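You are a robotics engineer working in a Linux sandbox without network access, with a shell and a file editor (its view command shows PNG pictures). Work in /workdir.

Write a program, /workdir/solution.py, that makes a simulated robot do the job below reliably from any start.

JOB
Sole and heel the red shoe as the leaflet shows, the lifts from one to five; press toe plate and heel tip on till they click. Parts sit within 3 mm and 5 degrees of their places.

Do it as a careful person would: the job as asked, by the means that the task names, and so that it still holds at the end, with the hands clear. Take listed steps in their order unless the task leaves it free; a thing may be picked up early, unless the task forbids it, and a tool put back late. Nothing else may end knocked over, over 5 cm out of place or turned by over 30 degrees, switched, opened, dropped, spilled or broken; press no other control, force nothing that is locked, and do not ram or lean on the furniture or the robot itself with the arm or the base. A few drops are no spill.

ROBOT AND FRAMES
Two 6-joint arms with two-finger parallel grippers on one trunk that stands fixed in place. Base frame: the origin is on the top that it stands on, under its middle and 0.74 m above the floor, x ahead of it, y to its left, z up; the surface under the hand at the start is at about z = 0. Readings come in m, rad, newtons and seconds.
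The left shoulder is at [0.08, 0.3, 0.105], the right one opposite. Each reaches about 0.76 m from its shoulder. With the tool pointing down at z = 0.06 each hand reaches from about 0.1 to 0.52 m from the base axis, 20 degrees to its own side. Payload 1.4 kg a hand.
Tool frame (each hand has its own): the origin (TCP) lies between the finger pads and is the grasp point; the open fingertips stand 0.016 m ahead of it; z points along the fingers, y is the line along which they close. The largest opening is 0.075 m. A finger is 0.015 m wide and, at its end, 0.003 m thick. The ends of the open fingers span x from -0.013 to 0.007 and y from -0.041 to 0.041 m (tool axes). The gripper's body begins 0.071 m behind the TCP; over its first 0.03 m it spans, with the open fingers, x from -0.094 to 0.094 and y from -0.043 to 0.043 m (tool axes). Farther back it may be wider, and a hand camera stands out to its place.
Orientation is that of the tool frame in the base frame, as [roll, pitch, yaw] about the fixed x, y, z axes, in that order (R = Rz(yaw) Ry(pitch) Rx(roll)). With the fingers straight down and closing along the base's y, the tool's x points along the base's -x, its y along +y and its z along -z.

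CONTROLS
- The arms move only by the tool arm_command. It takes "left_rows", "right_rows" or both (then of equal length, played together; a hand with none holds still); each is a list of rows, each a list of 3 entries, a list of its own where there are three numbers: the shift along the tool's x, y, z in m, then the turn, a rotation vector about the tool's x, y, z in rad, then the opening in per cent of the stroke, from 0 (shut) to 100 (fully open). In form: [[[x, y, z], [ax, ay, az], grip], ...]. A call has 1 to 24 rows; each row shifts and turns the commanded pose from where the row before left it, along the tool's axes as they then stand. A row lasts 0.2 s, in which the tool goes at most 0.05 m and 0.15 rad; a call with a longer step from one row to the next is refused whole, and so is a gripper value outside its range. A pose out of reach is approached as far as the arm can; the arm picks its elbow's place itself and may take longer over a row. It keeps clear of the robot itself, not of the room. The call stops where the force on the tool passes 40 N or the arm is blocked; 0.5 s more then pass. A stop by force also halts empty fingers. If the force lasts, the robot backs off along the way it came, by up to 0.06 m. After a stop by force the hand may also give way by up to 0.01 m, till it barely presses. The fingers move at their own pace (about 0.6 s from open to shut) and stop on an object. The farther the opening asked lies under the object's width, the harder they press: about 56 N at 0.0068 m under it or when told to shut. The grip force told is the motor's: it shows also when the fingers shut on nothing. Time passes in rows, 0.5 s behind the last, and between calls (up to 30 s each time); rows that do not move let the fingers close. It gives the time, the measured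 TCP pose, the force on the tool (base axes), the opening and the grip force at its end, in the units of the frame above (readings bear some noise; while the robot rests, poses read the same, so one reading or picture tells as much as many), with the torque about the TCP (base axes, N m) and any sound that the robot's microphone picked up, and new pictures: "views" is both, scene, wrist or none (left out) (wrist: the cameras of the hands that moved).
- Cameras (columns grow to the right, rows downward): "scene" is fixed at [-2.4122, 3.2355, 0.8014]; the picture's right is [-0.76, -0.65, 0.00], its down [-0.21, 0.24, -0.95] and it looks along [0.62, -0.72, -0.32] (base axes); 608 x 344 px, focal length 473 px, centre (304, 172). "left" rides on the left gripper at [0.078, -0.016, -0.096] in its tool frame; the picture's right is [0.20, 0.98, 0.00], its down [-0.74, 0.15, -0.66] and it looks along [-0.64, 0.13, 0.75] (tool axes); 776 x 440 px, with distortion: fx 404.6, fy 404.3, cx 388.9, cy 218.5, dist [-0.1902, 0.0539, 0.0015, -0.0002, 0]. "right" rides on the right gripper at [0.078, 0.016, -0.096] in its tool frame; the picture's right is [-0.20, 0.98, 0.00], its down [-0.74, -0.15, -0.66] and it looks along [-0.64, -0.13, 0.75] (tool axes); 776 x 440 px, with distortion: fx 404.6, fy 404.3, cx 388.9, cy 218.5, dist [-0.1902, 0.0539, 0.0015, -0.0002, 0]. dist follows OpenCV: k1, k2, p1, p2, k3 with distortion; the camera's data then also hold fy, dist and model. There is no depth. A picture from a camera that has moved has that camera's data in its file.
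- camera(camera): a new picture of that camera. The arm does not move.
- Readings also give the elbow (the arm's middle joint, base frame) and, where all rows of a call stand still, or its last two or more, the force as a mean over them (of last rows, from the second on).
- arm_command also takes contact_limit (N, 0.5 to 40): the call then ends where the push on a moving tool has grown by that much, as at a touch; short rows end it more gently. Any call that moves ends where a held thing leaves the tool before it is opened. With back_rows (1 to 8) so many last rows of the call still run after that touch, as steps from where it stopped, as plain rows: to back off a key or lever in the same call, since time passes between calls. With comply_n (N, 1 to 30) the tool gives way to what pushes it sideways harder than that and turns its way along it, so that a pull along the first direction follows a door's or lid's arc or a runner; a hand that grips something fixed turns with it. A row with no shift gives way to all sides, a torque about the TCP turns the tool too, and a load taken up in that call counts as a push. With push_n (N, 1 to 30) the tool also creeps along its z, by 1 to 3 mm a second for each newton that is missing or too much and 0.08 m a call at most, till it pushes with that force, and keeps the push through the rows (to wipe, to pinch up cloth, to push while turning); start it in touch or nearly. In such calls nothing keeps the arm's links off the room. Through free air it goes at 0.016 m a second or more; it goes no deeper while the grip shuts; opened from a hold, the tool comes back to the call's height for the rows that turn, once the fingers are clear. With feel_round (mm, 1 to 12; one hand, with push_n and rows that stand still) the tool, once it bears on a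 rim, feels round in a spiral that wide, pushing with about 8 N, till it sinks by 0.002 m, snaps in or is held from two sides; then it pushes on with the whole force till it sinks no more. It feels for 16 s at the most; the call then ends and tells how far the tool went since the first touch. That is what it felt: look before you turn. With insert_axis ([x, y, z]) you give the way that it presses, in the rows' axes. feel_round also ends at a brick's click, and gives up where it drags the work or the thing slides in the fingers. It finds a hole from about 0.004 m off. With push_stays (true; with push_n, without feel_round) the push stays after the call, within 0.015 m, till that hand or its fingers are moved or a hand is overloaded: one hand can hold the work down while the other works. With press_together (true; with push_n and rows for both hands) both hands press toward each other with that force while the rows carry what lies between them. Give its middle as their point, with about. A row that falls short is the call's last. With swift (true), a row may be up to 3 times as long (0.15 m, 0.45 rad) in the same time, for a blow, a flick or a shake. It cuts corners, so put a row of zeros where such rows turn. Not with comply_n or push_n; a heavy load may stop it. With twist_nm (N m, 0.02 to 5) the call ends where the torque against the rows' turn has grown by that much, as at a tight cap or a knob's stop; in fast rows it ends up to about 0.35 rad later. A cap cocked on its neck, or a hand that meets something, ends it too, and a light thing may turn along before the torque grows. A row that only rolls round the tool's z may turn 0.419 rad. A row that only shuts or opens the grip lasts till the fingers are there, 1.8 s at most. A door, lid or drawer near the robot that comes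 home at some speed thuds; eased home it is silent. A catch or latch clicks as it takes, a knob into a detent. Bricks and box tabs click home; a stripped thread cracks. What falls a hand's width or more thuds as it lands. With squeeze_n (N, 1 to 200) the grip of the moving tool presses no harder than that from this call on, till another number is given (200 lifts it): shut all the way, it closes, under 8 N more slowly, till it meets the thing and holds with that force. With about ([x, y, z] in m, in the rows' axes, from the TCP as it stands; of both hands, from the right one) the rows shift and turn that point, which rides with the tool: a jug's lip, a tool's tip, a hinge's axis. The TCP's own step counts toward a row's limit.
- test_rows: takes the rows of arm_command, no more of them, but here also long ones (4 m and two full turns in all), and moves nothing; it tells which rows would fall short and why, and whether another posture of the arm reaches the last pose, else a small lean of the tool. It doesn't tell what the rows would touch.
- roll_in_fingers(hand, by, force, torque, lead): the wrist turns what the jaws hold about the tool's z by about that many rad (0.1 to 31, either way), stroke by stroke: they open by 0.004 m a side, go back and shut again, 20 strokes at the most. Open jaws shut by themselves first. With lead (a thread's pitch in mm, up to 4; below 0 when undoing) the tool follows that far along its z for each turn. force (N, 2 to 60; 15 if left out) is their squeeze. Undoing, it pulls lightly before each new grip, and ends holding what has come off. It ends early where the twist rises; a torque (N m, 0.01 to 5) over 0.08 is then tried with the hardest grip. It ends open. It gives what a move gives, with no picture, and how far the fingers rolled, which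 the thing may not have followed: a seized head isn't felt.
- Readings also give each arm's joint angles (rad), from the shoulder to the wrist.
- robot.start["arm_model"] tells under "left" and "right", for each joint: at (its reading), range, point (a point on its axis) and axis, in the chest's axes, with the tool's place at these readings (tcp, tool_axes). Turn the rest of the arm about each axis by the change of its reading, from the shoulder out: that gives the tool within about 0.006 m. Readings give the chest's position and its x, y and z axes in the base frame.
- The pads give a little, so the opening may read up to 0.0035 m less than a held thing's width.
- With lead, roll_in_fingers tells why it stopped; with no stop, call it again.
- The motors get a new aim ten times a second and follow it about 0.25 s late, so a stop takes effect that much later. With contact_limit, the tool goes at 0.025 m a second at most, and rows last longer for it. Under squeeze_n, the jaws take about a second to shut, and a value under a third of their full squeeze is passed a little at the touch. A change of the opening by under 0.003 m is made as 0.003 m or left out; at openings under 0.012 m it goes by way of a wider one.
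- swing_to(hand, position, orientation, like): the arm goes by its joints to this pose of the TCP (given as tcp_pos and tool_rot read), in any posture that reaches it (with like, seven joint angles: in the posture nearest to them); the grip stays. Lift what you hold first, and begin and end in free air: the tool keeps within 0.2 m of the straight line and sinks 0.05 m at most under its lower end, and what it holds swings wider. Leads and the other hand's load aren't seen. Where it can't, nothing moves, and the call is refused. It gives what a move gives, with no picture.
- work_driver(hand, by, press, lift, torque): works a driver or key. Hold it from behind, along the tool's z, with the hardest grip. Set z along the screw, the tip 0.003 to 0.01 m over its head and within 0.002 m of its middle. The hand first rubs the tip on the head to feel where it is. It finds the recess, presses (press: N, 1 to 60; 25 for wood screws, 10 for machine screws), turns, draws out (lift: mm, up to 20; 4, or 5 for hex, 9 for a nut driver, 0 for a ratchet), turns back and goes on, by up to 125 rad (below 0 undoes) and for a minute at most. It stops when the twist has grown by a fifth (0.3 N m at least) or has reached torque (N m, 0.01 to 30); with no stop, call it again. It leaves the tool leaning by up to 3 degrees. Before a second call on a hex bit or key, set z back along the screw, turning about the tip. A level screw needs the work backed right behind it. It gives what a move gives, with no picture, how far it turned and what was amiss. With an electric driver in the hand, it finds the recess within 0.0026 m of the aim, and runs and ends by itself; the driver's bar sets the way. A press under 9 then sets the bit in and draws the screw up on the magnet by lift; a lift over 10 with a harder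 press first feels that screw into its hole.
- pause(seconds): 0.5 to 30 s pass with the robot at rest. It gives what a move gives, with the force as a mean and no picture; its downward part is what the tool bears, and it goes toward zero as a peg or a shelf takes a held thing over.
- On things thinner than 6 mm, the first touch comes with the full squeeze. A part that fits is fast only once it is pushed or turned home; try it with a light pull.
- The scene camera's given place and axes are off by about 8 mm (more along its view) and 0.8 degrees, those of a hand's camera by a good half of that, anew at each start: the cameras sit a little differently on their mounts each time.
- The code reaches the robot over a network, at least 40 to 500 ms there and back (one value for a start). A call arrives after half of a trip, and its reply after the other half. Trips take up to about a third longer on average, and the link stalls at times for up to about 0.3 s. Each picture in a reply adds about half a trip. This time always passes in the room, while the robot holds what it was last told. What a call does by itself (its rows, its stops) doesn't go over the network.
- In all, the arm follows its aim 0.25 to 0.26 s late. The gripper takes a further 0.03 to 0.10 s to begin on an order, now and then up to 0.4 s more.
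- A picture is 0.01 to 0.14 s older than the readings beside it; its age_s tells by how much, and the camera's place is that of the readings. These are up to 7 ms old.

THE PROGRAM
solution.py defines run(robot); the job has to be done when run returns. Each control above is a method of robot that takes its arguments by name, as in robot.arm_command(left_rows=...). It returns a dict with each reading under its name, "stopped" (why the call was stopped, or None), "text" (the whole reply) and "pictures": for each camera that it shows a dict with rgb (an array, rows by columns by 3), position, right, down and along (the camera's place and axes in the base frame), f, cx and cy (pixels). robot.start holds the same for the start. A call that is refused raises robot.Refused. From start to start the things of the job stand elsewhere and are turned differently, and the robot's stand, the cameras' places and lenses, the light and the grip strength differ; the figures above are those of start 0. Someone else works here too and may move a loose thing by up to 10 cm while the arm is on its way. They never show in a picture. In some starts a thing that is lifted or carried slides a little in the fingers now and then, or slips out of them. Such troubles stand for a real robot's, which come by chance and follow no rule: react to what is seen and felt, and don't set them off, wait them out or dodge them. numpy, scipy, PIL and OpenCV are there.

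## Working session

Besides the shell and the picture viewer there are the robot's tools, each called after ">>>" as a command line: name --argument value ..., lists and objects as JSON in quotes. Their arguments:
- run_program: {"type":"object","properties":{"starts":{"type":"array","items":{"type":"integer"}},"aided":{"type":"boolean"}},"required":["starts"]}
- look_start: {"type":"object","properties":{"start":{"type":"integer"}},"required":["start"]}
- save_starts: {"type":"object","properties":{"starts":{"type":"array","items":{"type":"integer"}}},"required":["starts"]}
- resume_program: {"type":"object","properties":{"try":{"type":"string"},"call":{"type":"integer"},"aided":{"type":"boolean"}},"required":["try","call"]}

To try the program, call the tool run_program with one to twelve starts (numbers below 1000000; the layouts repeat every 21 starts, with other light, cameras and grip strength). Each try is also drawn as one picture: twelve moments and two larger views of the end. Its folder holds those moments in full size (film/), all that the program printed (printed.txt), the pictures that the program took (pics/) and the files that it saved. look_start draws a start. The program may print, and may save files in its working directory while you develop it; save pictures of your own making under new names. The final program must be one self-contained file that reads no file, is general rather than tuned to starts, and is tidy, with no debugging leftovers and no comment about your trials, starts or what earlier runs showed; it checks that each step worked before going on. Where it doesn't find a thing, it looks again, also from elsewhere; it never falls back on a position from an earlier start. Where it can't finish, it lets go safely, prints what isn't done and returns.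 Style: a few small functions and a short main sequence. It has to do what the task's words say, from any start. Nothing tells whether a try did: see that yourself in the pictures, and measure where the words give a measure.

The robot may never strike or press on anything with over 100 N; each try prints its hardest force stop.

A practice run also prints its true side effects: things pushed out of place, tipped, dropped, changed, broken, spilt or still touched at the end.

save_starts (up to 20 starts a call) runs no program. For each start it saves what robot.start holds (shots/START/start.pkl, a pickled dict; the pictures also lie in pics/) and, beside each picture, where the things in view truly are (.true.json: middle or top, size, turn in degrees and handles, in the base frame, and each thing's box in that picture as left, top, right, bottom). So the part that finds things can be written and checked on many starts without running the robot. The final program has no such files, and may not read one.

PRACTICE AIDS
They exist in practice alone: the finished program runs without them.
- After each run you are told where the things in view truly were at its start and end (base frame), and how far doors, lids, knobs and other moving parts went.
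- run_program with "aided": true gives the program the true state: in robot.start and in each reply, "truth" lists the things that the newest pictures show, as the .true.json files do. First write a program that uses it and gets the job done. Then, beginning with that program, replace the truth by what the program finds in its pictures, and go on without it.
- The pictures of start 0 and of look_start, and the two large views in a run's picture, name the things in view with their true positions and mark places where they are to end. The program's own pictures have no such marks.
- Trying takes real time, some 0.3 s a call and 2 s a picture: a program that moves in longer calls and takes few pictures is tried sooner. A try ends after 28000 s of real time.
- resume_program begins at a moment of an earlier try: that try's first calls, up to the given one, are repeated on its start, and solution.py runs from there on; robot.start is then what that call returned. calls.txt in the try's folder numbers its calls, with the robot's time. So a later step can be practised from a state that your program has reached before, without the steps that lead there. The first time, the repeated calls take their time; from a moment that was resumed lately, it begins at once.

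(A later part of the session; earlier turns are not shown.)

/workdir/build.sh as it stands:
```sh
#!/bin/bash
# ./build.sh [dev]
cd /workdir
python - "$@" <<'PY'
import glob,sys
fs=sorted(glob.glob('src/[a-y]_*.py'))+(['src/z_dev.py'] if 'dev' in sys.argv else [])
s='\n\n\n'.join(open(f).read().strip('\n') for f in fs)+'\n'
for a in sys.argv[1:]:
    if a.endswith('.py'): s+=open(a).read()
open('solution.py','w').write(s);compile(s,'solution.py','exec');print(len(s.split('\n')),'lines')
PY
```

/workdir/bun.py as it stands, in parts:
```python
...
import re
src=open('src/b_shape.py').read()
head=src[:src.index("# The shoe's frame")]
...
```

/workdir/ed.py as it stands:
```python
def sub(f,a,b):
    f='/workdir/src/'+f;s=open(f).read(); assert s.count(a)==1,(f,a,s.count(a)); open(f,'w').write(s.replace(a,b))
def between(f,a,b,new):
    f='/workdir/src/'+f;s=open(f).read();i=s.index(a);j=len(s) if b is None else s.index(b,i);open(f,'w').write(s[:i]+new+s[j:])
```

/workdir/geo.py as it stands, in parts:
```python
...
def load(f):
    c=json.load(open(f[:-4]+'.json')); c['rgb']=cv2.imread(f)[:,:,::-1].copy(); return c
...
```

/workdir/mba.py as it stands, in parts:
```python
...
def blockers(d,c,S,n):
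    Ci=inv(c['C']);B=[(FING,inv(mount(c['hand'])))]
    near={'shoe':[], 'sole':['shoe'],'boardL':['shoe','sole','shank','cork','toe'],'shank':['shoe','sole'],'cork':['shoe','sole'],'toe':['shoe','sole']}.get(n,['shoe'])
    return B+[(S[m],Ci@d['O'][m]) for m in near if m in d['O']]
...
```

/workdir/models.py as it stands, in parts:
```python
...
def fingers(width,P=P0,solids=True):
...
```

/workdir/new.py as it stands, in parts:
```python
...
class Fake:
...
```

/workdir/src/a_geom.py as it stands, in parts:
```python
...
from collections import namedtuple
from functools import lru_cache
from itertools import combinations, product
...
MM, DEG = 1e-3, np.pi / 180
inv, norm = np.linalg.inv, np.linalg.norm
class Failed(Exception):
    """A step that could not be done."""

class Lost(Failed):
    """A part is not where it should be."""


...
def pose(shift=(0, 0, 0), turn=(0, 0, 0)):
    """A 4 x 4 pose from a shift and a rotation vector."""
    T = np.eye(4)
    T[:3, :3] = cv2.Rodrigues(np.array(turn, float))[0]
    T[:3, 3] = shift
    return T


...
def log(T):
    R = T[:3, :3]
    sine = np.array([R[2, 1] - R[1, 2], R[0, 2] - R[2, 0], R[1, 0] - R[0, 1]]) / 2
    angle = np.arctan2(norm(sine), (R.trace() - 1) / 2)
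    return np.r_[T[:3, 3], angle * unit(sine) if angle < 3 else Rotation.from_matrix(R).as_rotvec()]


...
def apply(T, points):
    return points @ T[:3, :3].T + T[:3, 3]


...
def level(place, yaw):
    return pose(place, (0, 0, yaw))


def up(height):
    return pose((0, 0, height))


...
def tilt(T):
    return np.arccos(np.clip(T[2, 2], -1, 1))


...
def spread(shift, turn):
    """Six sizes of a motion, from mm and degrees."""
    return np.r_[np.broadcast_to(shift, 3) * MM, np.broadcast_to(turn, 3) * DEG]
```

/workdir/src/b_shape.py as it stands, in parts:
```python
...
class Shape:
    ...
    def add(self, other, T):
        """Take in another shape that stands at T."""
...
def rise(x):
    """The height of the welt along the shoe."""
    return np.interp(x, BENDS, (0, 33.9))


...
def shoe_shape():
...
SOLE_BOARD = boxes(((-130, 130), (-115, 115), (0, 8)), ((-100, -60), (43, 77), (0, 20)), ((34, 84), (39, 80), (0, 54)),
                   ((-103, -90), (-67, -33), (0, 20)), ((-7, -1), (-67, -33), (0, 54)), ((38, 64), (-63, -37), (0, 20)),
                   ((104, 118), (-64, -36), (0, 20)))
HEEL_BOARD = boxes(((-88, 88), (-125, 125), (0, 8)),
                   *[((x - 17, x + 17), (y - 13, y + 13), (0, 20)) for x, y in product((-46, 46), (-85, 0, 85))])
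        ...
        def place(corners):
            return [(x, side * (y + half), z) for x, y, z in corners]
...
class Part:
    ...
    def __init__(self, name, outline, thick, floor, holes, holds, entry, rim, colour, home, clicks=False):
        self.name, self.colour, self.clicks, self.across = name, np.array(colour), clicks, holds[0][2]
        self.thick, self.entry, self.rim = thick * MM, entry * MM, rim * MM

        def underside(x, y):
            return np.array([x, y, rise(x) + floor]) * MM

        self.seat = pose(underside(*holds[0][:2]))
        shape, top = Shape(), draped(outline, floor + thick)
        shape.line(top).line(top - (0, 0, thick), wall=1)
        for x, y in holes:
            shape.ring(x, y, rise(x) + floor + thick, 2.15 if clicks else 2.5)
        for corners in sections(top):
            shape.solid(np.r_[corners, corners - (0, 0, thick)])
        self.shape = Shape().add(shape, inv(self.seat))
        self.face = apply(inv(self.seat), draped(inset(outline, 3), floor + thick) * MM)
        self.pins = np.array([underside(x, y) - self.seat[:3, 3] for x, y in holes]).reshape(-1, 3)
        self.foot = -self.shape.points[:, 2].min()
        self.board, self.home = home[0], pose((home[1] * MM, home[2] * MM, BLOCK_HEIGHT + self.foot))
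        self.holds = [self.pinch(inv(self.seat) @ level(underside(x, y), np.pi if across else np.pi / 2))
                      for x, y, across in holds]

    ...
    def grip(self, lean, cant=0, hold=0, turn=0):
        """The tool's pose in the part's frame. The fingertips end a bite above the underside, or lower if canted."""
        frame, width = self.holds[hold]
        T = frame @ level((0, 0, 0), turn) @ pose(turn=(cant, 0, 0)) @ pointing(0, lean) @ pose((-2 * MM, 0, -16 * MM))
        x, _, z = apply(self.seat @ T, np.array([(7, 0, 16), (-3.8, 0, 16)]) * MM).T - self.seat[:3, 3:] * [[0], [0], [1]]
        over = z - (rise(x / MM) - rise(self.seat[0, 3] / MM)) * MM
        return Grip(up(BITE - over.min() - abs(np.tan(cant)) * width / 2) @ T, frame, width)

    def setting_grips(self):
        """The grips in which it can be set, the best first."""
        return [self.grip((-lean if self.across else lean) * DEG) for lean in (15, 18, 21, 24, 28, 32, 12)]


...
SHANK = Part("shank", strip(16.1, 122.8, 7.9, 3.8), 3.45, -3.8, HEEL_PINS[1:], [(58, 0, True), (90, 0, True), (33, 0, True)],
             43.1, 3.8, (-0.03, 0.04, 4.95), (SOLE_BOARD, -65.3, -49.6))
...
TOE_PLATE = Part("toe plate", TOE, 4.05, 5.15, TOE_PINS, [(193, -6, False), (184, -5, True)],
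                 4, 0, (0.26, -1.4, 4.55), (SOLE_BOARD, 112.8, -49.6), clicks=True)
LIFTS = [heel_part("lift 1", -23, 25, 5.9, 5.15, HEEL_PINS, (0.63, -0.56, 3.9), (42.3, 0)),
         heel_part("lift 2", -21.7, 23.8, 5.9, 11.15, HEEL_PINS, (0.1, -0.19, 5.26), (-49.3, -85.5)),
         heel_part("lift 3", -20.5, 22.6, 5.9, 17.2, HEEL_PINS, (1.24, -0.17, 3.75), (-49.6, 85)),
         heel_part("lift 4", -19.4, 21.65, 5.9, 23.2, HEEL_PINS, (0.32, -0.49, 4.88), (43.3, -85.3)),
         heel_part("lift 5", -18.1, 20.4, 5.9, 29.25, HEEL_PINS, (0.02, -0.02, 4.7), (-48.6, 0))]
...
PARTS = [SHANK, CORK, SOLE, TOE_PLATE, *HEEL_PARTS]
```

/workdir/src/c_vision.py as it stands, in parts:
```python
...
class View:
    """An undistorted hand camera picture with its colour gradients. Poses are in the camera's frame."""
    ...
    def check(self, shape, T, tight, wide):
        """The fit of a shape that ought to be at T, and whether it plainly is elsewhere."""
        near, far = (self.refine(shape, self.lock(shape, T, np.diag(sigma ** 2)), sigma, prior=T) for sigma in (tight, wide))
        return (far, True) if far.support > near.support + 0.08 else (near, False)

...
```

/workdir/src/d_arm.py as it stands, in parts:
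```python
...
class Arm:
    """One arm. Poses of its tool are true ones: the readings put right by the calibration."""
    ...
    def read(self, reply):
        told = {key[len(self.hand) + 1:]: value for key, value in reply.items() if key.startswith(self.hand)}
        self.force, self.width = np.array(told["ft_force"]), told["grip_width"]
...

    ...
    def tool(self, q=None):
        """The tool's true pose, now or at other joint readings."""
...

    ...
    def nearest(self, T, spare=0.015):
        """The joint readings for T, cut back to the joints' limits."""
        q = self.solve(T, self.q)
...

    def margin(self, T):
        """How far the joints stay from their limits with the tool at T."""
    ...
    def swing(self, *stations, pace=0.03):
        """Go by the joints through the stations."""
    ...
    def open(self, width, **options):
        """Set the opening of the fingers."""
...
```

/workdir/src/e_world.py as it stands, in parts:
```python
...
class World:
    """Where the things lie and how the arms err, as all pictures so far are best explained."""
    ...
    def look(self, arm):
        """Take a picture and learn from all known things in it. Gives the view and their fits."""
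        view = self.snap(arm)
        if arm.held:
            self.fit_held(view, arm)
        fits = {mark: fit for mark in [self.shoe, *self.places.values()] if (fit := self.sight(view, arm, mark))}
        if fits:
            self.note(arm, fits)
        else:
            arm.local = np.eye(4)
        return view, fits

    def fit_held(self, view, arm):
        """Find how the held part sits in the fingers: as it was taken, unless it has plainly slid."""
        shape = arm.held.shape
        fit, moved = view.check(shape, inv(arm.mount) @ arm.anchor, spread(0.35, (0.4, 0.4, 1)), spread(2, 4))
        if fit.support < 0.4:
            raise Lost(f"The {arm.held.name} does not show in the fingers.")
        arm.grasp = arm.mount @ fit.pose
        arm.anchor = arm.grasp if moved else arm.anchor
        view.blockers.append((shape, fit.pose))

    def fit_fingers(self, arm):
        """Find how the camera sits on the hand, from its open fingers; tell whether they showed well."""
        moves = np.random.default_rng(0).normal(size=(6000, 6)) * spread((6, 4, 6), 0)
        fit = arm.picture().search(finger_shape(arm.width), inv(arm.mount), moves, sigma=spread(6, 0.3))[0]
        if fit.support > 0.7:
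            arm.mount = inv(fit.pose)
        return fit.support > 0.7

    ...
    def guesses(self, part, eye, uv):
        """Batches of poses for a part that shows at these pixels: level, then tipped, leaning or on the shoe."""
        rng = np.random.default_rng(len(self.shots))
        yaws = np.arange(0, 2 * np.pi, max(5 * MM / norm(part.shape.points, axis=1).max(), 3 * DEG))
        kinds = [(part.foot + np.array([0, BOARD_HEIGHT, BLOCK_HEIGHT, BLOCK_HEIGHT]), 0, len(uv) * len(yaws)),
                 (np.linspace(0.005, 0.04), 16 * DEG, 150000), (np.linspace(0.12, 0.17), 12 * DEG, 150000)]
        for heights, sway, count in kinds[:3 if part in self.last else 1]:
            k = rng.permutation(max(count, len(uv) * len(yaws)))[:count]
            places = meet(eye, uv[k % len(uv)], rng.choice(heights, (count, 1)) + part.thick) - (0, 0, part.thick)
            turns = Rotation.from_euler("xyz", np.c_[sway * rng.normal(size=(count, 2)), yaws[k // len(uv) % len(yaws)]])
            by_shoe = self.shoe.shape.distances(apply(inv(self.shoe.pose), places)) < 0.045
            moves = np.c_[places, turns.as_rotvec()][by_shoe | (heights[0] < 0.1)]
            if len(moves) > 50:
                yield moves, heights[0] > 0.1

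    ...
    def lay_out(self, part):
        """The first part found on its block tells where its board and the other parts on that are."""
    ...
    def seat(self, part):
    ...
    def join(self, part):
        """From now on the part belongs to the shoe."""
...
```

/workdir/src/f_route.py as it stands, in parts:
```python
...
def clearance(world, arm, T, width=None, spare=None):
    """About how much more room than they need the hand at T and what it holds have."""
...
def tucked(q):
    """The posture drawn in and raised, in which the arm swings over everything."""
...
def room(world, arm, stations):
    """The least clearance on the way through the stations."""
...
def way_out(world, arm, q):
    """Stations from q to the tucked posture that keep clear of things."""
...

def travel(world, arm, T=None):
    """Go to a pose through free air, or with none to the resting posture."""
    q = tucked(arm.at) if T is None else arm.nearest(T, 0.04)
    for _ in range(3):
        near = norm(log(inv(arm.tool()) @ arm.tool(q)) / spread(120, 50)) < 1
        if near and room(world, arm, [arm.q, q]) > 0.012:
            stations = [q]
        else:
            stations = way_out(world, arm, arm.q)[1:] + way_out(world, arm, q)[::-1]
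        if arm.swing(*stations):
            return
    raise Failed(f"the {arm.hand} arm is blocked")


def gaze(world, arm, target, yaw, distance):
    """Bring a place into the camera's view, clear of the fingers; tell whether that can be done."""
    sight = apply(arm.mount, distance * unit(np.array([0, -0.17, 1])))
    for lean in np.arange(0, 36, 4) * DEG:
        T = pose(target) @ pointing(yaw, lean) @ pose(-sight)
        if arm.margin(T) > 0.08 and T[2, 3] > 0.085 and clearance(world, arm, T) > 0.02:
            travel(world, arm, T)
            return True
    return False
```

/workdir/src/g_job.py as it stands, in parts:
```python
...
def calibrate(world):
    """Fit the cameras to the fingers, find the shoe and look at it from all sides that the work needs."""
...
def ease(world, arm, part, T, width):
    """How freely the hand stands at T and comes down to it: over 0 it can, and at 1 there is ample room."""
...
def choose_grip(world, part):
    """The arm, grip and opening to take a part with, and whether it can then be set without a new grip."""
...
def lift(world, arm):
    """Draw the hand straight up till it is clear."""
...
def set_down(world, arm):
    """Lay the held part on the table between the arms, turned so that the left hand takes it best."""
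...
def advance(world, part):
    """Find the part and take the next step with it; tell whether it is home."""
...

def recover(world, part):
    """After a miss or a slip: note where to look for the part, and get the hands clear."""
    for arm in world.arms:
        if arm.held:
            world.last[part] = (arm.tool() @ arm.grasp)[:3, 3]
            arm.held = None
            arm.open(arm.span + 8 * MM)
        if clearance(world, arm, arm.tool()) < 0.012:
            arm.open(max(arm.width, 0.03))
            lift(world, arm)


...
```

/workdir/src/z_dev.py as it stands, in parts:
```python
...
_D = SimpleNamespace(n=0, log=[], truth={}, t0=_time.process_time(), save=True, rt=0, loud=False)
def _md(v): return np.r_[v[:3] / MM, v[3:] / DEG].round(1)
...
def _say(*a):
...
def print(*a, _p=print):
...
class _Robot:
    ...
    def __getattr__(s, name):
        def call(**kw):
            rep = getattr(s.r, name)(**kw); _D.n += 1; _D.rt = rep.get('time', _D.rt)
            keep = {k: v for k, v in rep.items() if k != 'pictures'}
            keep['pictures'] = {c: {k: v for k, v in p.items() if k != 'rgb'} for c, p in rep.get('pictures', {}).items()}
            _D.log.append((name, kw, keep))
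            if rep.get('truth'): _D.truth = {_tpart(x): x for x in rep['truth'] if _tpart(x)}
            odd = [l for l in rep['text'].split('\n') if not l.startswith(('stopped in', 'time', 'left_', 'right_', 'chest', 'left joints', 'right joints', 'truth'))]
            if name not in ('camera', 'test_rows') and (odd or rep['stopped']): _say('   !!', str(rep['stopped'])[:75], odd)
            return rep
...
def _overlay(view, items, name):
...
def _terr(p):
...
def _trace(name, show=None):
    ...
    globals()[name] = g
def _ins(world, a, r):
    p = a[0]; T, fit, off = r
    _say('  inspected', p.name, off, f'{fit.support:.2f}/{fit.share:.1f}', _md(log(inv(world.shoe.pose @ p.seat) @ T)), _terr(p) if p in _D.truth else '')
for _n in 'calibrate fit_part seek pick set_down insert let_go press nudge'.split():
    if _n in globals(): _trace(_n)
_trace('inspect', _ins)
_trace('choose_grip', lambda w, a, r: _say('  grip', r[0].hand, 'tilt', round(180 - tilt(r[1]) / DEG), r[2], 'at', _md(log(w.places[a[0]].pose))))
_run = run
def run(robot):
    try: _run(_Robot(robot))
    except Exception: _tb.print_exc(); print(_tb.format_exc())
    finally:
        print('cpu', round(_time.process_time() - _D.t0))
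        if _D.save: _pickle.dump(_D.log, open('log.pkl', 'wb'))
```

```bash
cd /workdir; python - <<'E'
from ed import *
sub('b_shape.py','''        self.thick, self.entry, self.rim = thick * MM, entry * MM, rim * MM
''','''        self.thick, self.floor, self.entry, self.rim = thick * MM, floor * MM, entry * MM, rim * MM
''')
sub('b_shape.py''','''        x, _, z = apply(self.seat @ T, np.array([(7, 0, 16), (-3.8, 0, 16)]) * MM).T - self.seat[:3, 3:] * [[0], [0], [1]]
        over = z - (rise(x / MM) - rise(self.seat[0, 3] / MM)) * MM
''','''        x, _, z = apply(self.seat @ T, np.array([(7, 0, 16), (-3.8, 0, 16)]) * MM).T
        over = z - rise(x / MM) * MM - self.floor
''')
sub('a_geom.py','''class Lost(Failed):
    """A part is not where it should be."""
''','''class Missed(Failed):
    """A step went wrong in a way that another try can make good."""
''')
import re,glob
for f in glob.glob('src/*.py'):
    s=open(f).read(); s=re.sub(r'\bLost\b','Missed',s); open(f,'w').write(s)
sub('e_world.py','''        if arm.held:
            self.fit_held(view, arm)
''','''        if arm.held and arm.anchor is not None:
            self.fit_held(view, arm)
''')
between('e_world.py','    def fit_held','    def fit_fingers','''    def fit_held(self, view, arm):
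        """Find how the held part sits in the fingers: as it was taken, unless it has plainly slid."""
        shape = arm.held.shape
        for wide in spread(2, 4), spread(6, 12):
            fit, moved = view.check(shape, inv(arm.mount) @ arm.anchor, spread(0.35, (0.4, 0.4, 1)), wide)
            if fit.support > 0.6:
                break
        if fit.support < 0.4:
            raise Missed(f"The {arm.held.name} does not show in the fingers.")
        arm.grasp = arm.mount @ fit.pose
        arm.anchor = arm.grasp if moved else arm.anchor
        view.blockers.append((shape, fit.pose))

''')
between('f_route.py','def travel','def gaze','''def travel(world, arm, T=None):
    """Go to a pose through free air, or with none to the resting posture."""
    q = tucked(arm.at) if T is None else arm.nearest(T, 0.04)
    near = norm(log(inv(arm.tool()) @ arm.tool(q)) / spread(120, 50)) < 1
    direct = near and room(world, arm, [arm.q, q]) > 0.012
    if not arm.swing(*([q] if direct else way_out(world, arm, arm.q)[1:] + way_out(world, arm, q)[::-1])):
        raise Missed(f"The {arm.hand} arm did not get through.")


''')
sub('f_route.py','''            travel(world, arm, T)
            return True
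''','''            with suppress(Missed):
                travel(world, arm, T)
                return True
''')
sub('a_geom.py','from functools','from contextlib import suppress\nfrom functools')
between('g_job.py','def recover',None,'''def recover(world):
    """After a miss or a slip: lay down what is still held, note where to look for the rest, and get the hands clear."""
    for arm in world.arms:
        if arm.held and arm.width > 2 * MM:
            arm.anchor, arm.span = None, arm.width
            with suppress(Failed):
                set_down(world, arm)
        if arm.held:
            world.last[arm.held], arm.held = (arm.tool() @ arm.grasp)[:3, 3], None
        if clearance(world, arm, arm.tool()) < 0.012:
            arm.open(arm.opening * 0.00075 if arm.opening else arm.width + 8 * MM)
            lift(world, arm)
        arm.open(0.075)


def fit_part(world, part):
    for _ in range(12):
        try:
            if advance(world, part):
                return world.join(part)
        except Missed as trouble:
            print(trouble)
            recover(world)
    raise Failed(f"the {part.name} could not be set")


def run(robot):
    world = World(robot)
    try:
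        calibrate(world)
        for part in PARTS:
            fit_part(world, part)
    except (Failed, robot.Refused) as trouble:
        print(f"Stopped: {trouble}. Not done: {', '.join(part.name for part in world.loose)}.")
    with suppress(Failed, robot.Refused):
        recover(world)
        for arm in world.arms:
            travel(world, arm)
''')
sub('g_job.py','''            arm.open(arm.opening * 0.00075 if arm.opening else arm.width + 8 * MM)
''','''            if not arm.opening:
                arm.open(arm.width + 8 * MM)
''')
between('z_dev.py','def _ins','_run = run','''def _ins(world, a, r):
    p = a[0]
    _say('  inspected', p.name, r, _md(log(inv(world.seat(p)) @ world.places[p].pose)), _terr(p) if p in _D.truth else '')
for _n in 'calibrate fit_part seek pick set_down insert let_go recover'.split(): _trace(_n)
for _n in 'confirm thread nudge advance'.split(): _trace(_n, lambda w, a, r, n=_n: _say('  ', n, '->', r))
_trace('inspect', _ins)
_trace('choose_grip', lambda w, a, r: _say('  grip', r[0].hand, 'tilt', round(180 - tilt(r[1].pose) / DEG), _md(log(r[1].hold)), r[2:], 'at', _md(log(w.places[a[0]].pose))))
_check = View.check
def _check2(view, shape, T, tight, wide):
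    fit, moved = _check(view, shape, T, tight, wide)
    _D.fit = fit
    if moved or not view.blockers[0][0] or fit.support < .6 or _D.insp: _say(f'    check {fit.support:.2f}/{fit.share:.1f}', moved, _md(log(inv(T) @ fit.pose)))
    if _D.insp: _overlay(view, [(shape, fit.pose, [])], '')
    return fit, moved
View.check = _check2
_D.insp = False
_inspect = inspect
def inspect(world, part):
    _D.insp = True
    try: return _inspect(world, part)
    finally: _D.insp = False
''')
sub('z_dev.py',"'right joints', 'truth'))]","'right joints', 'truth', 'stops so far')) and 'joints allow' not in l]")
E
./build.sh dev; cat > t_grip.py <<'E'
from new import *
SH=level([.3414,.2072,.1187],-90*DEG)
st=pickle.load(open('shots/0/start.pkl','rb'))
def lay(i):
    B={}
    for f in glob.glob(f'shots/{i}/pics/*.true.json'):
        for x in json.load(open(f))['things']:
            if x['name']=='parts board': B[SOLE_BOARD if x['size'][0]>.2 else HEEL_BOARD]=level([*x['centre'][:2],0],x['yaw']*DEG)
    return B
Arm.reaches=lambda *a:True
def world(i):
    w=World(Fake(st));w.shoe=w.add(shoe_shape(),SH,spread(1,1));B=lay(i)
    for p in SHANK,LIFTS[0]:
        w.place(p,B[p.board]@p.home);w.lay_out(p)
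    return w
if __name__=='__main__':
  for i in range(20):
    w=world(i);out=[];t=time.time()
    for p in PARTS:
        try:
            a,g,o,d=choose_grip(w,p);T=w.places[p].pose@g.pose
            out.append(f"{p.name[:2]}{p.name[-1]}:{a.hand[0]}{'D' if d else ' '}{180-tilt(g.pose)/DEG:3.0f} g{(o-g.width)/MM:2.0f} e{ease(w,a,p,T,o):.1f}")
        except Failed as e: out.append(str(e))
        w.join(p)
    print(i,' | '.join(out),round(time.time()-t))
E
OMP_NUM_THREADS=1 python t_grip.py
```

```text
1459 lines
0 shk:lD 21 g12 e1.0 | cor:lD 15 g12 e1.0 | soe:lD 21 g12 e1.0 | toe:lD 21 g12 e1.0 | li1:r  15 g12 e1.0 | li2:r  15 g12 e1.0 | li3:r  15 g12 e1.0 | li4:r  15 g12 e1.0 | li5:r  15 g12 e1.0 | hep:r  15 g12 e1.0 1
1 shk:lD 21 g12 e1.0 | cor:lD 15 g12 e1.0 | soe:lD 21 g12 e1.0 | toe:l  25 g12 e1.0 | li1:r  15 g12 e1.0 | li2:r  15 g12 e1.0 | li3:r  15 g12 e1.0 | li4:r  15 g12 e1.0 | li5:r  15 g12 e1.0 | hep:r  15 g12 e1.0 1
2 shk:lD 15 g12 e1.0 | cor:lD 15 g12 e1.0 | soe:lD 12 g12 e1.0 | toe:lD 21 g12 e1.0 | li1:r  15 g12 e1.0 | li2:r  15 g12 e1.0 | li3:r  15 g12 e1.0 | li4:r  15 g12 e1.0 | li5:r  15 g12 e1.0 | hep:r  15 g12 e1.0 1
3 shk:lD 15 g12 e1.0 | cor:lD 15 g12 e1.0 | soe:lD 15 g12 e1.0 | toe:lD 21 g12 e1.0 | li1:r  15 g12 e1.0 | li2:r  15 g12 e1.0 | li3:r  15 g12 e1.0 | li4:r  15 g12 e1.0 | li5:r  15 g12 e1.0 | hep:r  15 g12 e1.0 1
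4 shk:lD 21 g12 e1.0 | cor:lD 15 g12 e1.0 | soe:lD 15 g12 e1.0 | toe:lD 21 g12 e1.0 | li1:r  15 g12 e1.0 | li2:r  15 g12 e1.0 | li3:r  15 g12 e1.0 | li4:r  15 g12 e1.0 | li5:r  15 g12 e1.0 | hep:r  15 g12 e1.0 1
5 shk:lD 21 g12 e1.0 | cor:lD 15 g12 e1.0 | soe:lD 21 g12 e1.0 | toe:lD 21 g12 e1.0 | li1:r  15 g12 e1.0 | li2:r  15 g12 e1.0 | li3:r  15 g12 e1.0 | li4:r  15 g12 e1.0 | li5:r  15 g12 e1.0 | hep:r  15 g12 e1.0 1
6 shk:lD 21 g12 e1.0 | cor:lD 15 g12 e1.0 | soe:lD 21 g12 e1.0 | toe:lD 21 g12 e1.0 | li1:r  15 g12 e1.0 | li2:r  15 g12 e1.0 | li3:r  25 g12 e1.0 | li4:r  15 g12 e1.0 | li5:r  15 g12 e1.0 | hep:r  15 g12 e1.0 1
7 shk:lD 21 g12 e1.0 | cor:lD 15 g12 e1.0 | soe:lD 15 g12 e1.0 | toe:lD 21 g12 e1.0 | li1:r  15 g12 e1.0 | li2:r  15 g12 e1.0 | li3:r  25 g12 e1.0 | li4:r  15 g12 e1.0 | li5:r  15 g12 e1.0 | hep:r  15 g12 e1.0 1
8 shk:lD 15 g12 e1.0 | cor:lD 15 g12 e1.0 | soe:lD 12 g12 e0.6 | toe:lD 21 g12 e1.0 | li1:r  15 g12 e1.0 | li2:r  15 g12 e1.0 | li3:r  15 g12 e1.0 | li4:r  15 g12 e1.0 | li5:r  15 g12 e1.0 | hep:r  15 g12 e1.0 1
9 shk:lD 15 g12 e1.0 | cor:lD 15 g12 e1.0 | soe:lD 12 g12 e0.6 | toe:lD 21 g12 e1.0 | li1:r  15 g12 e1.0 | li2:r  15 g12 e1.0 | li3:r  15 g12 e1.0 | li4:r  15 g12 e1.0 | li5:r  15 g12 e1.0 | hep:r  15 g12 e1.0 1
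10 shk:lD 21 g12 e1.0 | cor:lD 15 g12 e1.0 | soe:lD 21 g12 e1.0 | toe:lD 21 g12 e1.0 | li1:r  15 g12 e1.0 | li2:r  15 g12 e1.0 | li3:r  15 g12 e1.0 | li4:r  15 g12 e1.0 | li5:r  15 g12 e1.0 | hep:r  15 g12 e1.0 1
11 shk:lD 21 g12 e1.0 | cor:lD 15 g12 e1.0 | soe:lD 21 g12 e1.0 | toe:lD 21 g12 e1.0 | li1:r  15 g12 e1.0 | li2:r  15 g12 e1.0 | li3:r  15 g12 e1.0 | li4:r  15 g12 e1.0 | li5:r  15 g12 e1.0 | hep:r  15 g12 e1.0 1
12 shk:lD 15 g12 e1.0 | cor:lD 15 g12 e1.0 | soe:lD 15 g12 e1.0 | toe:lD 21 g12 e1.0 | li1:r  15 g12 e1.0 | li2:r  15 g12 e1.0 | li3:r  15 g12 e1.0 | li4:r  15 g12 e1.0 | li5:r  15 g12 e1.0 | hep:r  15 g12 e1.0 1
13 shk:lD 21 g12 e1.0 | cor:lD 15 g12 e1.0 | soe:lD 21 g12 e1.0 | toe:l  26 g12 e1.0 | li1:r  15 g12 e1.0 | li2:r  15 g12 e1.0 | li3:r  15 g12 e1.0 | li4:r  15 g12 e1.0 | li5:r  15 g12 e1.0 | hep:r  15 g12 e1.0 2
14 shk:lD 21 g12 e1.0 | cor:lD 15 g12 e1.0 | soe:lD 21 g12 e1.0 | toe:l  25 g 6 e0.2 | li1:r  15 g12 e1.0 | li2:r  15 g12 e1.0 | li3:r  15 g12 e1.0 | li4:r  15 g12 e1.0 | li5:r  15 g12 e1.0 | hep:r  15 g12 e1.0 1
15 shk:lD 21 g12 e1.0 | cor:lD 15 g12 e1.0 | soe:lD 21 g12 e1.0 | toe:lD 21 g12 e1.0 | li1:r  15 g12 e1.0 | li2:r  15 g12 e1.0 | li3:r  15 g12 e1.0 | li4:r  15 g12 e1.0 | li5:r   5 g12 e1.0 | hep:r  15 g12 e1.0 1
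16 shk:lD 21 g12 e1.0 | cor:lD 15 g12 e1.0 | soe:lD 15 g12 e1.0 | toe:lD 21 g12 e1.0 | li1:r  15 g12 e1.0 | li2:r  15 g12 e1.0 | li3:r  15 g12 e1.0 | li4:r  15 g12 e1.0 | li5:r  15 g12 e1.0 | hep:r  15 g12 e1.0 1
17 shk:lD 15 g12 e1.0 | cor:lD 15 g12 e1.0 | soe:lD 15 g12 e1.0 | toe:lD 21 g12 e1.0 | li1:r  15 g12 e1.0 | li2:r  15 g12 e1.0 | li3:r  15 g12 e1.0 | li4:r  15 g12 e1.0 | li5:r  15 g12 e1.0 | hep:r  15 g12 e1.0 1
18 shk:lD 21 g12 e1.0 | cor:lD 15 g12 e1.0 | soe:lD 21 g12 e1.0 | toe:lD 24 g12 e1.0 | li1:r  15 g12 e1.0 | li2:r  15 g12 e0.4 | li3:r  25 g12 e1.0 | li4:r  15 g12 e1.0 | li5:r  15 g12 e1.0 | hep:r  15 g12 e1.0 1
19 shk:lD 21 g12 e1.0 | cor:lD 15 g12 e1.0 | soe:lD 21 g12 e1.0 | toe:lD 21 g12 e1.0 | li1:r  15 g12 e1.0 | li2:r  15 g12 e1.0 | li3:r  15 g12 e1.0 | li4:r  15 g12 e1.0 | li5:r  15 g12 e1.0 | hep:r  15 g12 e1.0 1
```

```bash
cd /workdir; cat > t9.py <<'E'
from t_grip import *
for i in (1,13,14,8,18):
    w=world(i)
    for p in PARTS[:3]: w.join(p)
    p=TOE_PLATE;a=w.left;P=w.places[p].pose
    print(i,md(log(P)))
    over = up(p.entry + 3 * MM) @ w.seat(p)
    for g in p.setting_grips():
        T=P@g.pose
        print('  ',round(180-tilt(g.pose)/DEG),'set margin',round(a.margin(over@g.pose),2),'pick margin',round(a.margin(T),2),'clear',[round(clearance(w,a,up(h)@T,g.width+.012,p)/MM,1) for h in (.0025,.015,.03,.045)])
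E
OMP_NUM_THREADS=1 python t9.py
```

```text
1 [323.16 270.55  20.     0.     0.   -76.  ]
   15 set margin 0.02 pick margin 0.8 clear [np.float64(-6.7), np.float64(-2.7), np.float64(-1.1), np.float64(3.1)]
   18 set margin 0.08 pick margin 0.8 clear [np.float64(-6.6), np.float64(-2.6), np.float64(0.2), np.float64(4.6)]
   21 set margin 0.14 pick margin 0.75 clear [np.float64(-6.8), np.float64(-2.6), np.float64(2.2), np.float64(4.1)]
   24 set margin 0.2 pick margin 0.7 clear [np.float64(-7.3), np.float64(-1.2), np.float64(2.4), np.float64(5.5)]
   28 set margin 0.27 pick margin 0.64 clear [np.float64(-6.7), np.float64(-0.6), np.float64(3.7), np.float64(6.9)]
   32 set margin 0.35 pick margin 0.58 clear [np.float64(-4.2), np.float64(2.1), np.float64(5.2), np.float64(9.2)]
   12 set margin -0.05 pick margin 0.75 clear [np.float64(-6.1), np.float64(-3.2), np.float64(-1.8), np.float64(2.3)]
13 [341.16 259.12  20.     0.     0.   -62.  ]
   15 set margin 0.02 pick margin 0.77 clear [np.float64(-25.0), np.float64(-23.9), np.float64(-15.2), np.float64(-11.0)]
   18 set margin 0.08 pick margin 0.81 clear [np.float64(-24.3), np.float64(-23.4), np.float64(-16.1), np.float64(-12.1)]
   21 set margin 0.14 pick margin 0.85 clear [np.float64(-22.8), np.float64(-21.3), np.float64(-17.1), np.float64(-12.9)]
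   24 set margin 0.2 pick margin 0.81 clear [np.float64(-23.4), np.float64(-20.8), np.float64(-17.5), np.float64(-13.7)]
   28 set margin 0.27 pick margin 0.75 clear [np.float64(-21.6), np.float64(-21.2), np.float64(-18.5), np.float64(-13.4)]
   32 set margin 0.35 pick margin 0.69 clear [np.float64(-20.2), np.float64(-18.9), np.float64(-17.0), np.float64(-12.3)]
   12 set margin -0.05 pick margin 0.72 clear [np.float64(-23.0), np.float64(-20.6), np.float64(-14.5), np.float64(-9.7)]
14 [324.12 257.92  20.     0.     0.   -69.  ]
   15 set margin 0.02 pick margin 0.78 clear [np.float64(-13.5), np.float64(-13.1), np.float64(-8.8), np.float64(-6.7)]
   18 set margin 0.08 pick margin 0.82 clear [np.float64(-11.6), np.float64(-11.6), np.float64(-8.4), np.float64(-6.6)]
   21 set margin 0.14 pick margin 0.78 clear [np.float64(-10.4), np.float64(-9.4), np.float64(-7.6), np.float64(-6.6)]
   24 set margin 0.2 pick margin 0.73 clear [np.float64(-10.1), np.float64(-9.5), np.float64(-7.3), np.float64(-5.5)]
   28 set margin 0.27 pick margin 0.67 clear [np.float64(-9.0), np.float64(-8.0), np.float64(-4.4), np.float64(-4.9)]
   32 set margin 0.35 pick margin 0.62 clear [np.float64(-9.3), np.float64(-7.1), np.float64(-2.7), np.float64(-3.2)]
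   12 set margin -0.05 pick margin 0.74 clear [np.float64(-14.2), np.float64(-13.6), np.float64(-9.6), np.float64(-6.5)]
8 [301.76 315.95  20.     0.     0.   -95.  ]
   15 set margin 0.02 pick margin 0.77 clear [np.float64(7.7), np.float64(14.9), np.float64(29.9), np.float64(37.3)]
   18 set margin 0.08 pick margin 0.72 clear [np.float64(7.7), np.float64(14.9), np.float64(29.9), np.float64(38.7)]
   21 set margin 0.14 pick margin 0.67 clear [np.float64(7.7), np.float64(14.9), np.float64(29.9), np.float64(40.1)]
   24 set margin 0.2 pick margin 0.62 clear [np.float64(7.7), np.float64(14.9), np.float64(29.9), np.float64(43.5)]
   28 set margin 0.27 pick margin 0.56 clear [np.float64(7.7), np.float64(14.9), np.float64(29.9), np.float64(44.9)]
   32 set margin 0.35 pick margin 0.49 clear [np.float64(7.7), np.float64(14.9), np.float64(29.9), np.float64(44.9)]
   12 set margin -0.05 pick margin 0.76 clear [np.float64(7.7), np.float64(14.9), np.float64(29.9), np.float64(36.0)]
18 [286.76 261.95  20.     0.     0.   -95.  ]
   15 set margin 0.02 pick margin 0.72 clear [np.float64(-5.4), np.float64(-3.6), np.float64(-0.1), np.float64(4.2)]
   18 set margin 0.08 pick margin 0.68 clear [np.float64(-4.3), np.float64(-1.0), np.float64(2.9), np.float64(6.9)]
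   21 set margin 0.14 pick margin 0.63 clear [np.float64(-2.4), np.float64(1.8), np.float64(6.1), np.float64(9.6)]
   24 set margin 0.2 pick margin 0.58 clear [np.float64(1.7), np.float64(5.6), np.float64(9.3), np.float64(12.5)]
   28 set margin 0.27 pick margin 0.52 clear [np.float64(7.4), np.float64(10.9), np.float64(13.8), np.float64(16.3)]
   32 set margin 0.35 pick margin 0.46 clear [np.float64(7.7), np.float64(14.9), np.float64(18.6), np.float64(21.1)]
   12 set margin -0.05 pick margin 0.75 clear [np.float64(-5.4), np.float64(-4.7), np.float64(-1.6), np.float64(1.6)]
```

>>> run_program --starts '[14]' --aided true

```text
start 14: the program ran to its end; ended at 50 s after 28 calls; force stops 0; side effects: none; picture: runs/017_start14/film.png
truly, at the start (base frame, m): leather sole middle [0.385, 0.402, 0.04], turned -69.0 degrees; heel lift middle [0.368, -0.198, 0.023], turned -101.0 degrees; heel lift middle [0.469, -0.125, 0.023], turned -101.0 degrees; heel lift middle [0.385, -0.11, 0.023], turned -101.0 degrees; rubber heel tip middle [0.451, -0.217, 0.023], turned -101.0 degrees; parts board middle [0.33, 0.381, 0.027], turned -69.0 degrees; parts board middle [0.376, -0.157, 0.01], turned -101.0 degrees; leaflet middle [0.614, 0.186, 0.133], turned -88.0 degrees
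truly, at the end (base frame, m): shank middle [0.265, 0.413, 0.039], turned -69.0 degrees; cork filler middle [0.303, 0.314, 0.022], turned -69.0 degrees; leather sole middle [0.385, 0.402, 0.04], turned -69.0 degrees; heel lift middle [0.368, -0.198, 0.023], turned -101.0 degrees; heel lift middle [0.302, -0.092, 0.023], turned -101.0 degrees; heel lift middle [0.469, -0.125, 0.023], turned -101.0 degrees; heel lift middle [0.285, -0.183, 0.023], turned -101.0 degrees; heel lift middle [0.385, -0.11, 0.023], turned -101.0 degrees; toe plate middle [0.324, 0.257, 0.022], turned -69.0 degrees; rubber heel tip middle [0.451, -0.217, 0.023], turned -101.0 degrees; parts board middle [0.33, 0.381, 0.027], turned -69.0 degrees; parts board middle [0.376, -0.157, 0.01], turned -101.0 degrees; leaflet middle [0.614, 0.186, 0.133], turned -88.0 degrees
Traceback (most recent call last):
  File "solution.py", line 1454, in run
    try: _run(_Robot(robot))
         ~~~~^^^^^^^^^^^^^^^
  File "solution.py", line 1332, in run
    fit_part(world, part)
    ~~~~~~~~^^^^^^^^^^^^^
  File "solution.py", line 1427, in g
    r = f(world, *a, **k)
  File "solution.py", line 1319, in fit_part
    if advance(world, part):
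       ~~~~~~~^^^^^^^^^^^^^
  File "solution.py", line 1427, in g
    r = f(world, *a, **k)
  File "solution.py", line 1286, in advance
    seek(world, part)
    ~~~~^^^^^^^^^^^^^
  File "solution.py", line 1427, in g
    r = f(world, *a, **k)
  File "solution.py", line 1085, in seek
    if world.spot(world.look(arm)[0], arm, part) and confirm(world, part):
       ~~~~~~~~~~^^^^^^^^^^^^^^^^^^^^^^^^^^^^^^^
  File "solution.py", line 902, in spot
    for fit in view.search(part.shape, inv(eye), moves, others[on_shoe:], keep=4):
                                                        ~~~~~~^^^^^^^^^^
TypeError: slice indices must be integers or None or have an __index__ method
Traceback (most recent call last):
  File "solution.py", line 1454, in run
    try: _run(_Robot(robot))
         ~~~~^^^^^^^^^^^^^^^
  File "solution.py", line 1332, in run
    fit_part(world, part)
    ~~~~~~~~^^^^^^^^^^^^^
  File "solution.py", line 1427, in g
    r = f(world, *a, **k)
  File "solution.py", line 1319, in fit_part
    if advance(world, part):
       ~~~~~~~^^^^^^^^^^^^^
  File "solution.py", line 1427, in g
    r = f(world, *a, **k)
  File "solution.py", line 1286, in advance
    seek(world, part)
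    ~~~~^^^^^^^^^^^^^
  File "solution.py", line 1427, in g
    r = f(world, *a, **k)
  File "solution.py", line 1085, in seek
    if world.spot(world.look(arm)[0], arm, part) and confirm(world, part):
       ~~~~~~~~~~^^^^^^^^^^^^^^^^^^^^^^^^^^^^^^^
  File "solution.py", line 902, in spot
    for fit in view.search(part.shape, inv(eye), moves, others[on_shoe:], keep=4):
                                                        ~~~~~~^^^^^^^^^^
TypeError: slice indices must be integers or None or have an __index__ method

cpu 4
```

```bash
cd /workdir; python - <<'E'
from ed import *
sub('e_world.py','yield moves, heights[0] > 0.1','yield moves, bool(heights[0] > 0.1)')
E
./build.sh dev; python -m pyflakes solution.py 2>&1 | head; cat runs/017_start14/log.txt
```

```text
1459 lines
python3.13: No module named pyflakes
[0 0s] calibrate
[8 9s]   look l shoe:0.70/1.4 loc [ 0.1  0.1 -0. ] F [-2.3  2.8 -3. ] 
[10 11s]   look l shoe:0.77/1.4 loc [-0.1  0.2 -0. ] F [-3.   3.1 -3.6] 
[12 14s]   look l shoe:0.75/1.6 loc [-0.  -0.1  0. ] F [-2.9 -1.3 -2.6] 
[14 19s]   look l shoe:0.80/1.4 loc [ 0.  -0.1 -0.1] F [-0.9  0.2  0.7] 
[16 23s]   look l shoe:0.84/0.9 loc [0.  0.2 0.1] F [-3.1  1.9 -3.7] 
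[18 28s]   look l shoe:0.82/0.7 loc [-0.   0.  -0.1] F [-3.5  1.  -2. ] 
[21 36s]   look r shoe:0.60/1.3 loc [-0. -0.  0.] F [-2.4 -5.3 -4.2] 
[23 38s]   look r shoe:0.71/1.5 loc [ 0.2 -0.1 -0.1] F [1.9 2.9 2.3] 
[25 44s]   look r shoe:0.71/1.4 loc [ 0.1 -0.1 -0.2] F [-4.4 -5.  -4.7] 
[26 48s] fit_part shank
[26 48s] advance shank
[26 48s] seek shank
[28 50s]   look l shoe:0.83/0.2 loc [-0.   0.  -0.1] F [-0.5 -0.1  2.1] 
>>>> Traceback (most recent call last):
  File "solution.py", line 1454, in run
    try: _run(_Robot(robot))
         ~~~~^^^^^^^^^^^^^^^
  File "solution.py", line 1332, in run
    fit_part(world, part)
    ~~~~~~~~^^^^^^^^^^^^^
  File "solution.py", line 1427, in g
    r = f(world, *a, **k)
  File "solution.py", line 1319, in fit_part
    if advance(world, part):
       ~~~~~~~^^^^^^^^^^^^^
  File "solution.py", line 1427, in g
    r = f(world, *a, **k)
  File "solution.py", line 1286, in advance
    seek(world, part)
    ~~~~^^^^^^^^^^^^^
  File "solution.py", line 1427, in g
    r = f(world, *a, **k)
  File "solution.py", line 1085, in seek
    if world.spot(world.look(arm)[0], arm, part) and confirm(world, part):
       ~~~~~~~~~~^^^^^^^^^^^^^^^^^^^^^^^^^^^^^^^
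  File "solution.py", line 902, in spot
    for fit in view.search(part.shape, inv(eye), moves, others[on_shoe:], keep=4):
                                                        ~~~~~~^^^^^^^^^^
TypeError: slice indices must be integers or None or have an __index__ method

>>>> cpu 4
```

>>> run_program --starts '[14]' --aided true

```text
start 14: the program ran to its end; ended at 266 s after 203 calls; force stops 0; side effects: none; picture: runs/018_start14/film.png
truly, at the start (base frame, m): leather sole middle [0.385, 0.402, 0.04], turned -69.0 degrees; heel lift middle [0.368, -0.198, 0.023], turned -101.0 degrees; heel lift middle [0.469, -0.125, 0.023], turned -101.0 degrees; heel lift middle [0.385, -0.11, 0.023], turned -101.0 degrees; rubber heel tip middle [0.451, -0.217, 0.023], turned -101.0 degrees; parts board middle [0.33, 0.381, 0.027], turned -69.0 degrees; parts board middle [0.376, -0.157, 0.01], turned -101.0 degrees; leaflet middle [0.614, 0.186, 0.133], turned -88.0 degrees
truly, at the end (base frame, m): leather sole middle [0.339, 0.115, 0.139], turned -90.0 degrees; heel lift middle [0.368, -0.198, 0.023], turned -101.0 degrees; heel lift middle [0.302, -0.092, 0.023], turned -101.0 degrees; heel lift middle [0.469, -0.125, 0.023], turned -101.0 degrees; heel lift middle [0.285, -0.183, 0.023], turned -101.0 degrees; heel lift middle [0.385, -0.11, 0.023], turned -101.0 degrees; toe plate middle [0.323, 0.237, 0.011], turned -108.0 degrees; rubber heel tip middle [0.451, -0.217, 0.023], turned -101.0 degrees; parts board middle [0.33, 0.381, 0.027], turned -69.0 degrees; parts board middle [0.376, -0.157, 0.01], turned -101.0 degrees; leaflet middle [0.614, 0.186, 0.133], turned -88.0 degrees
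The fingers missed the toe plate.
Stopped: the toe plate lies out of reach. Not done: toe plate, lift 1, lift 2, lift 3, lift 4, lift 5, heel tip.
cpu 33
```

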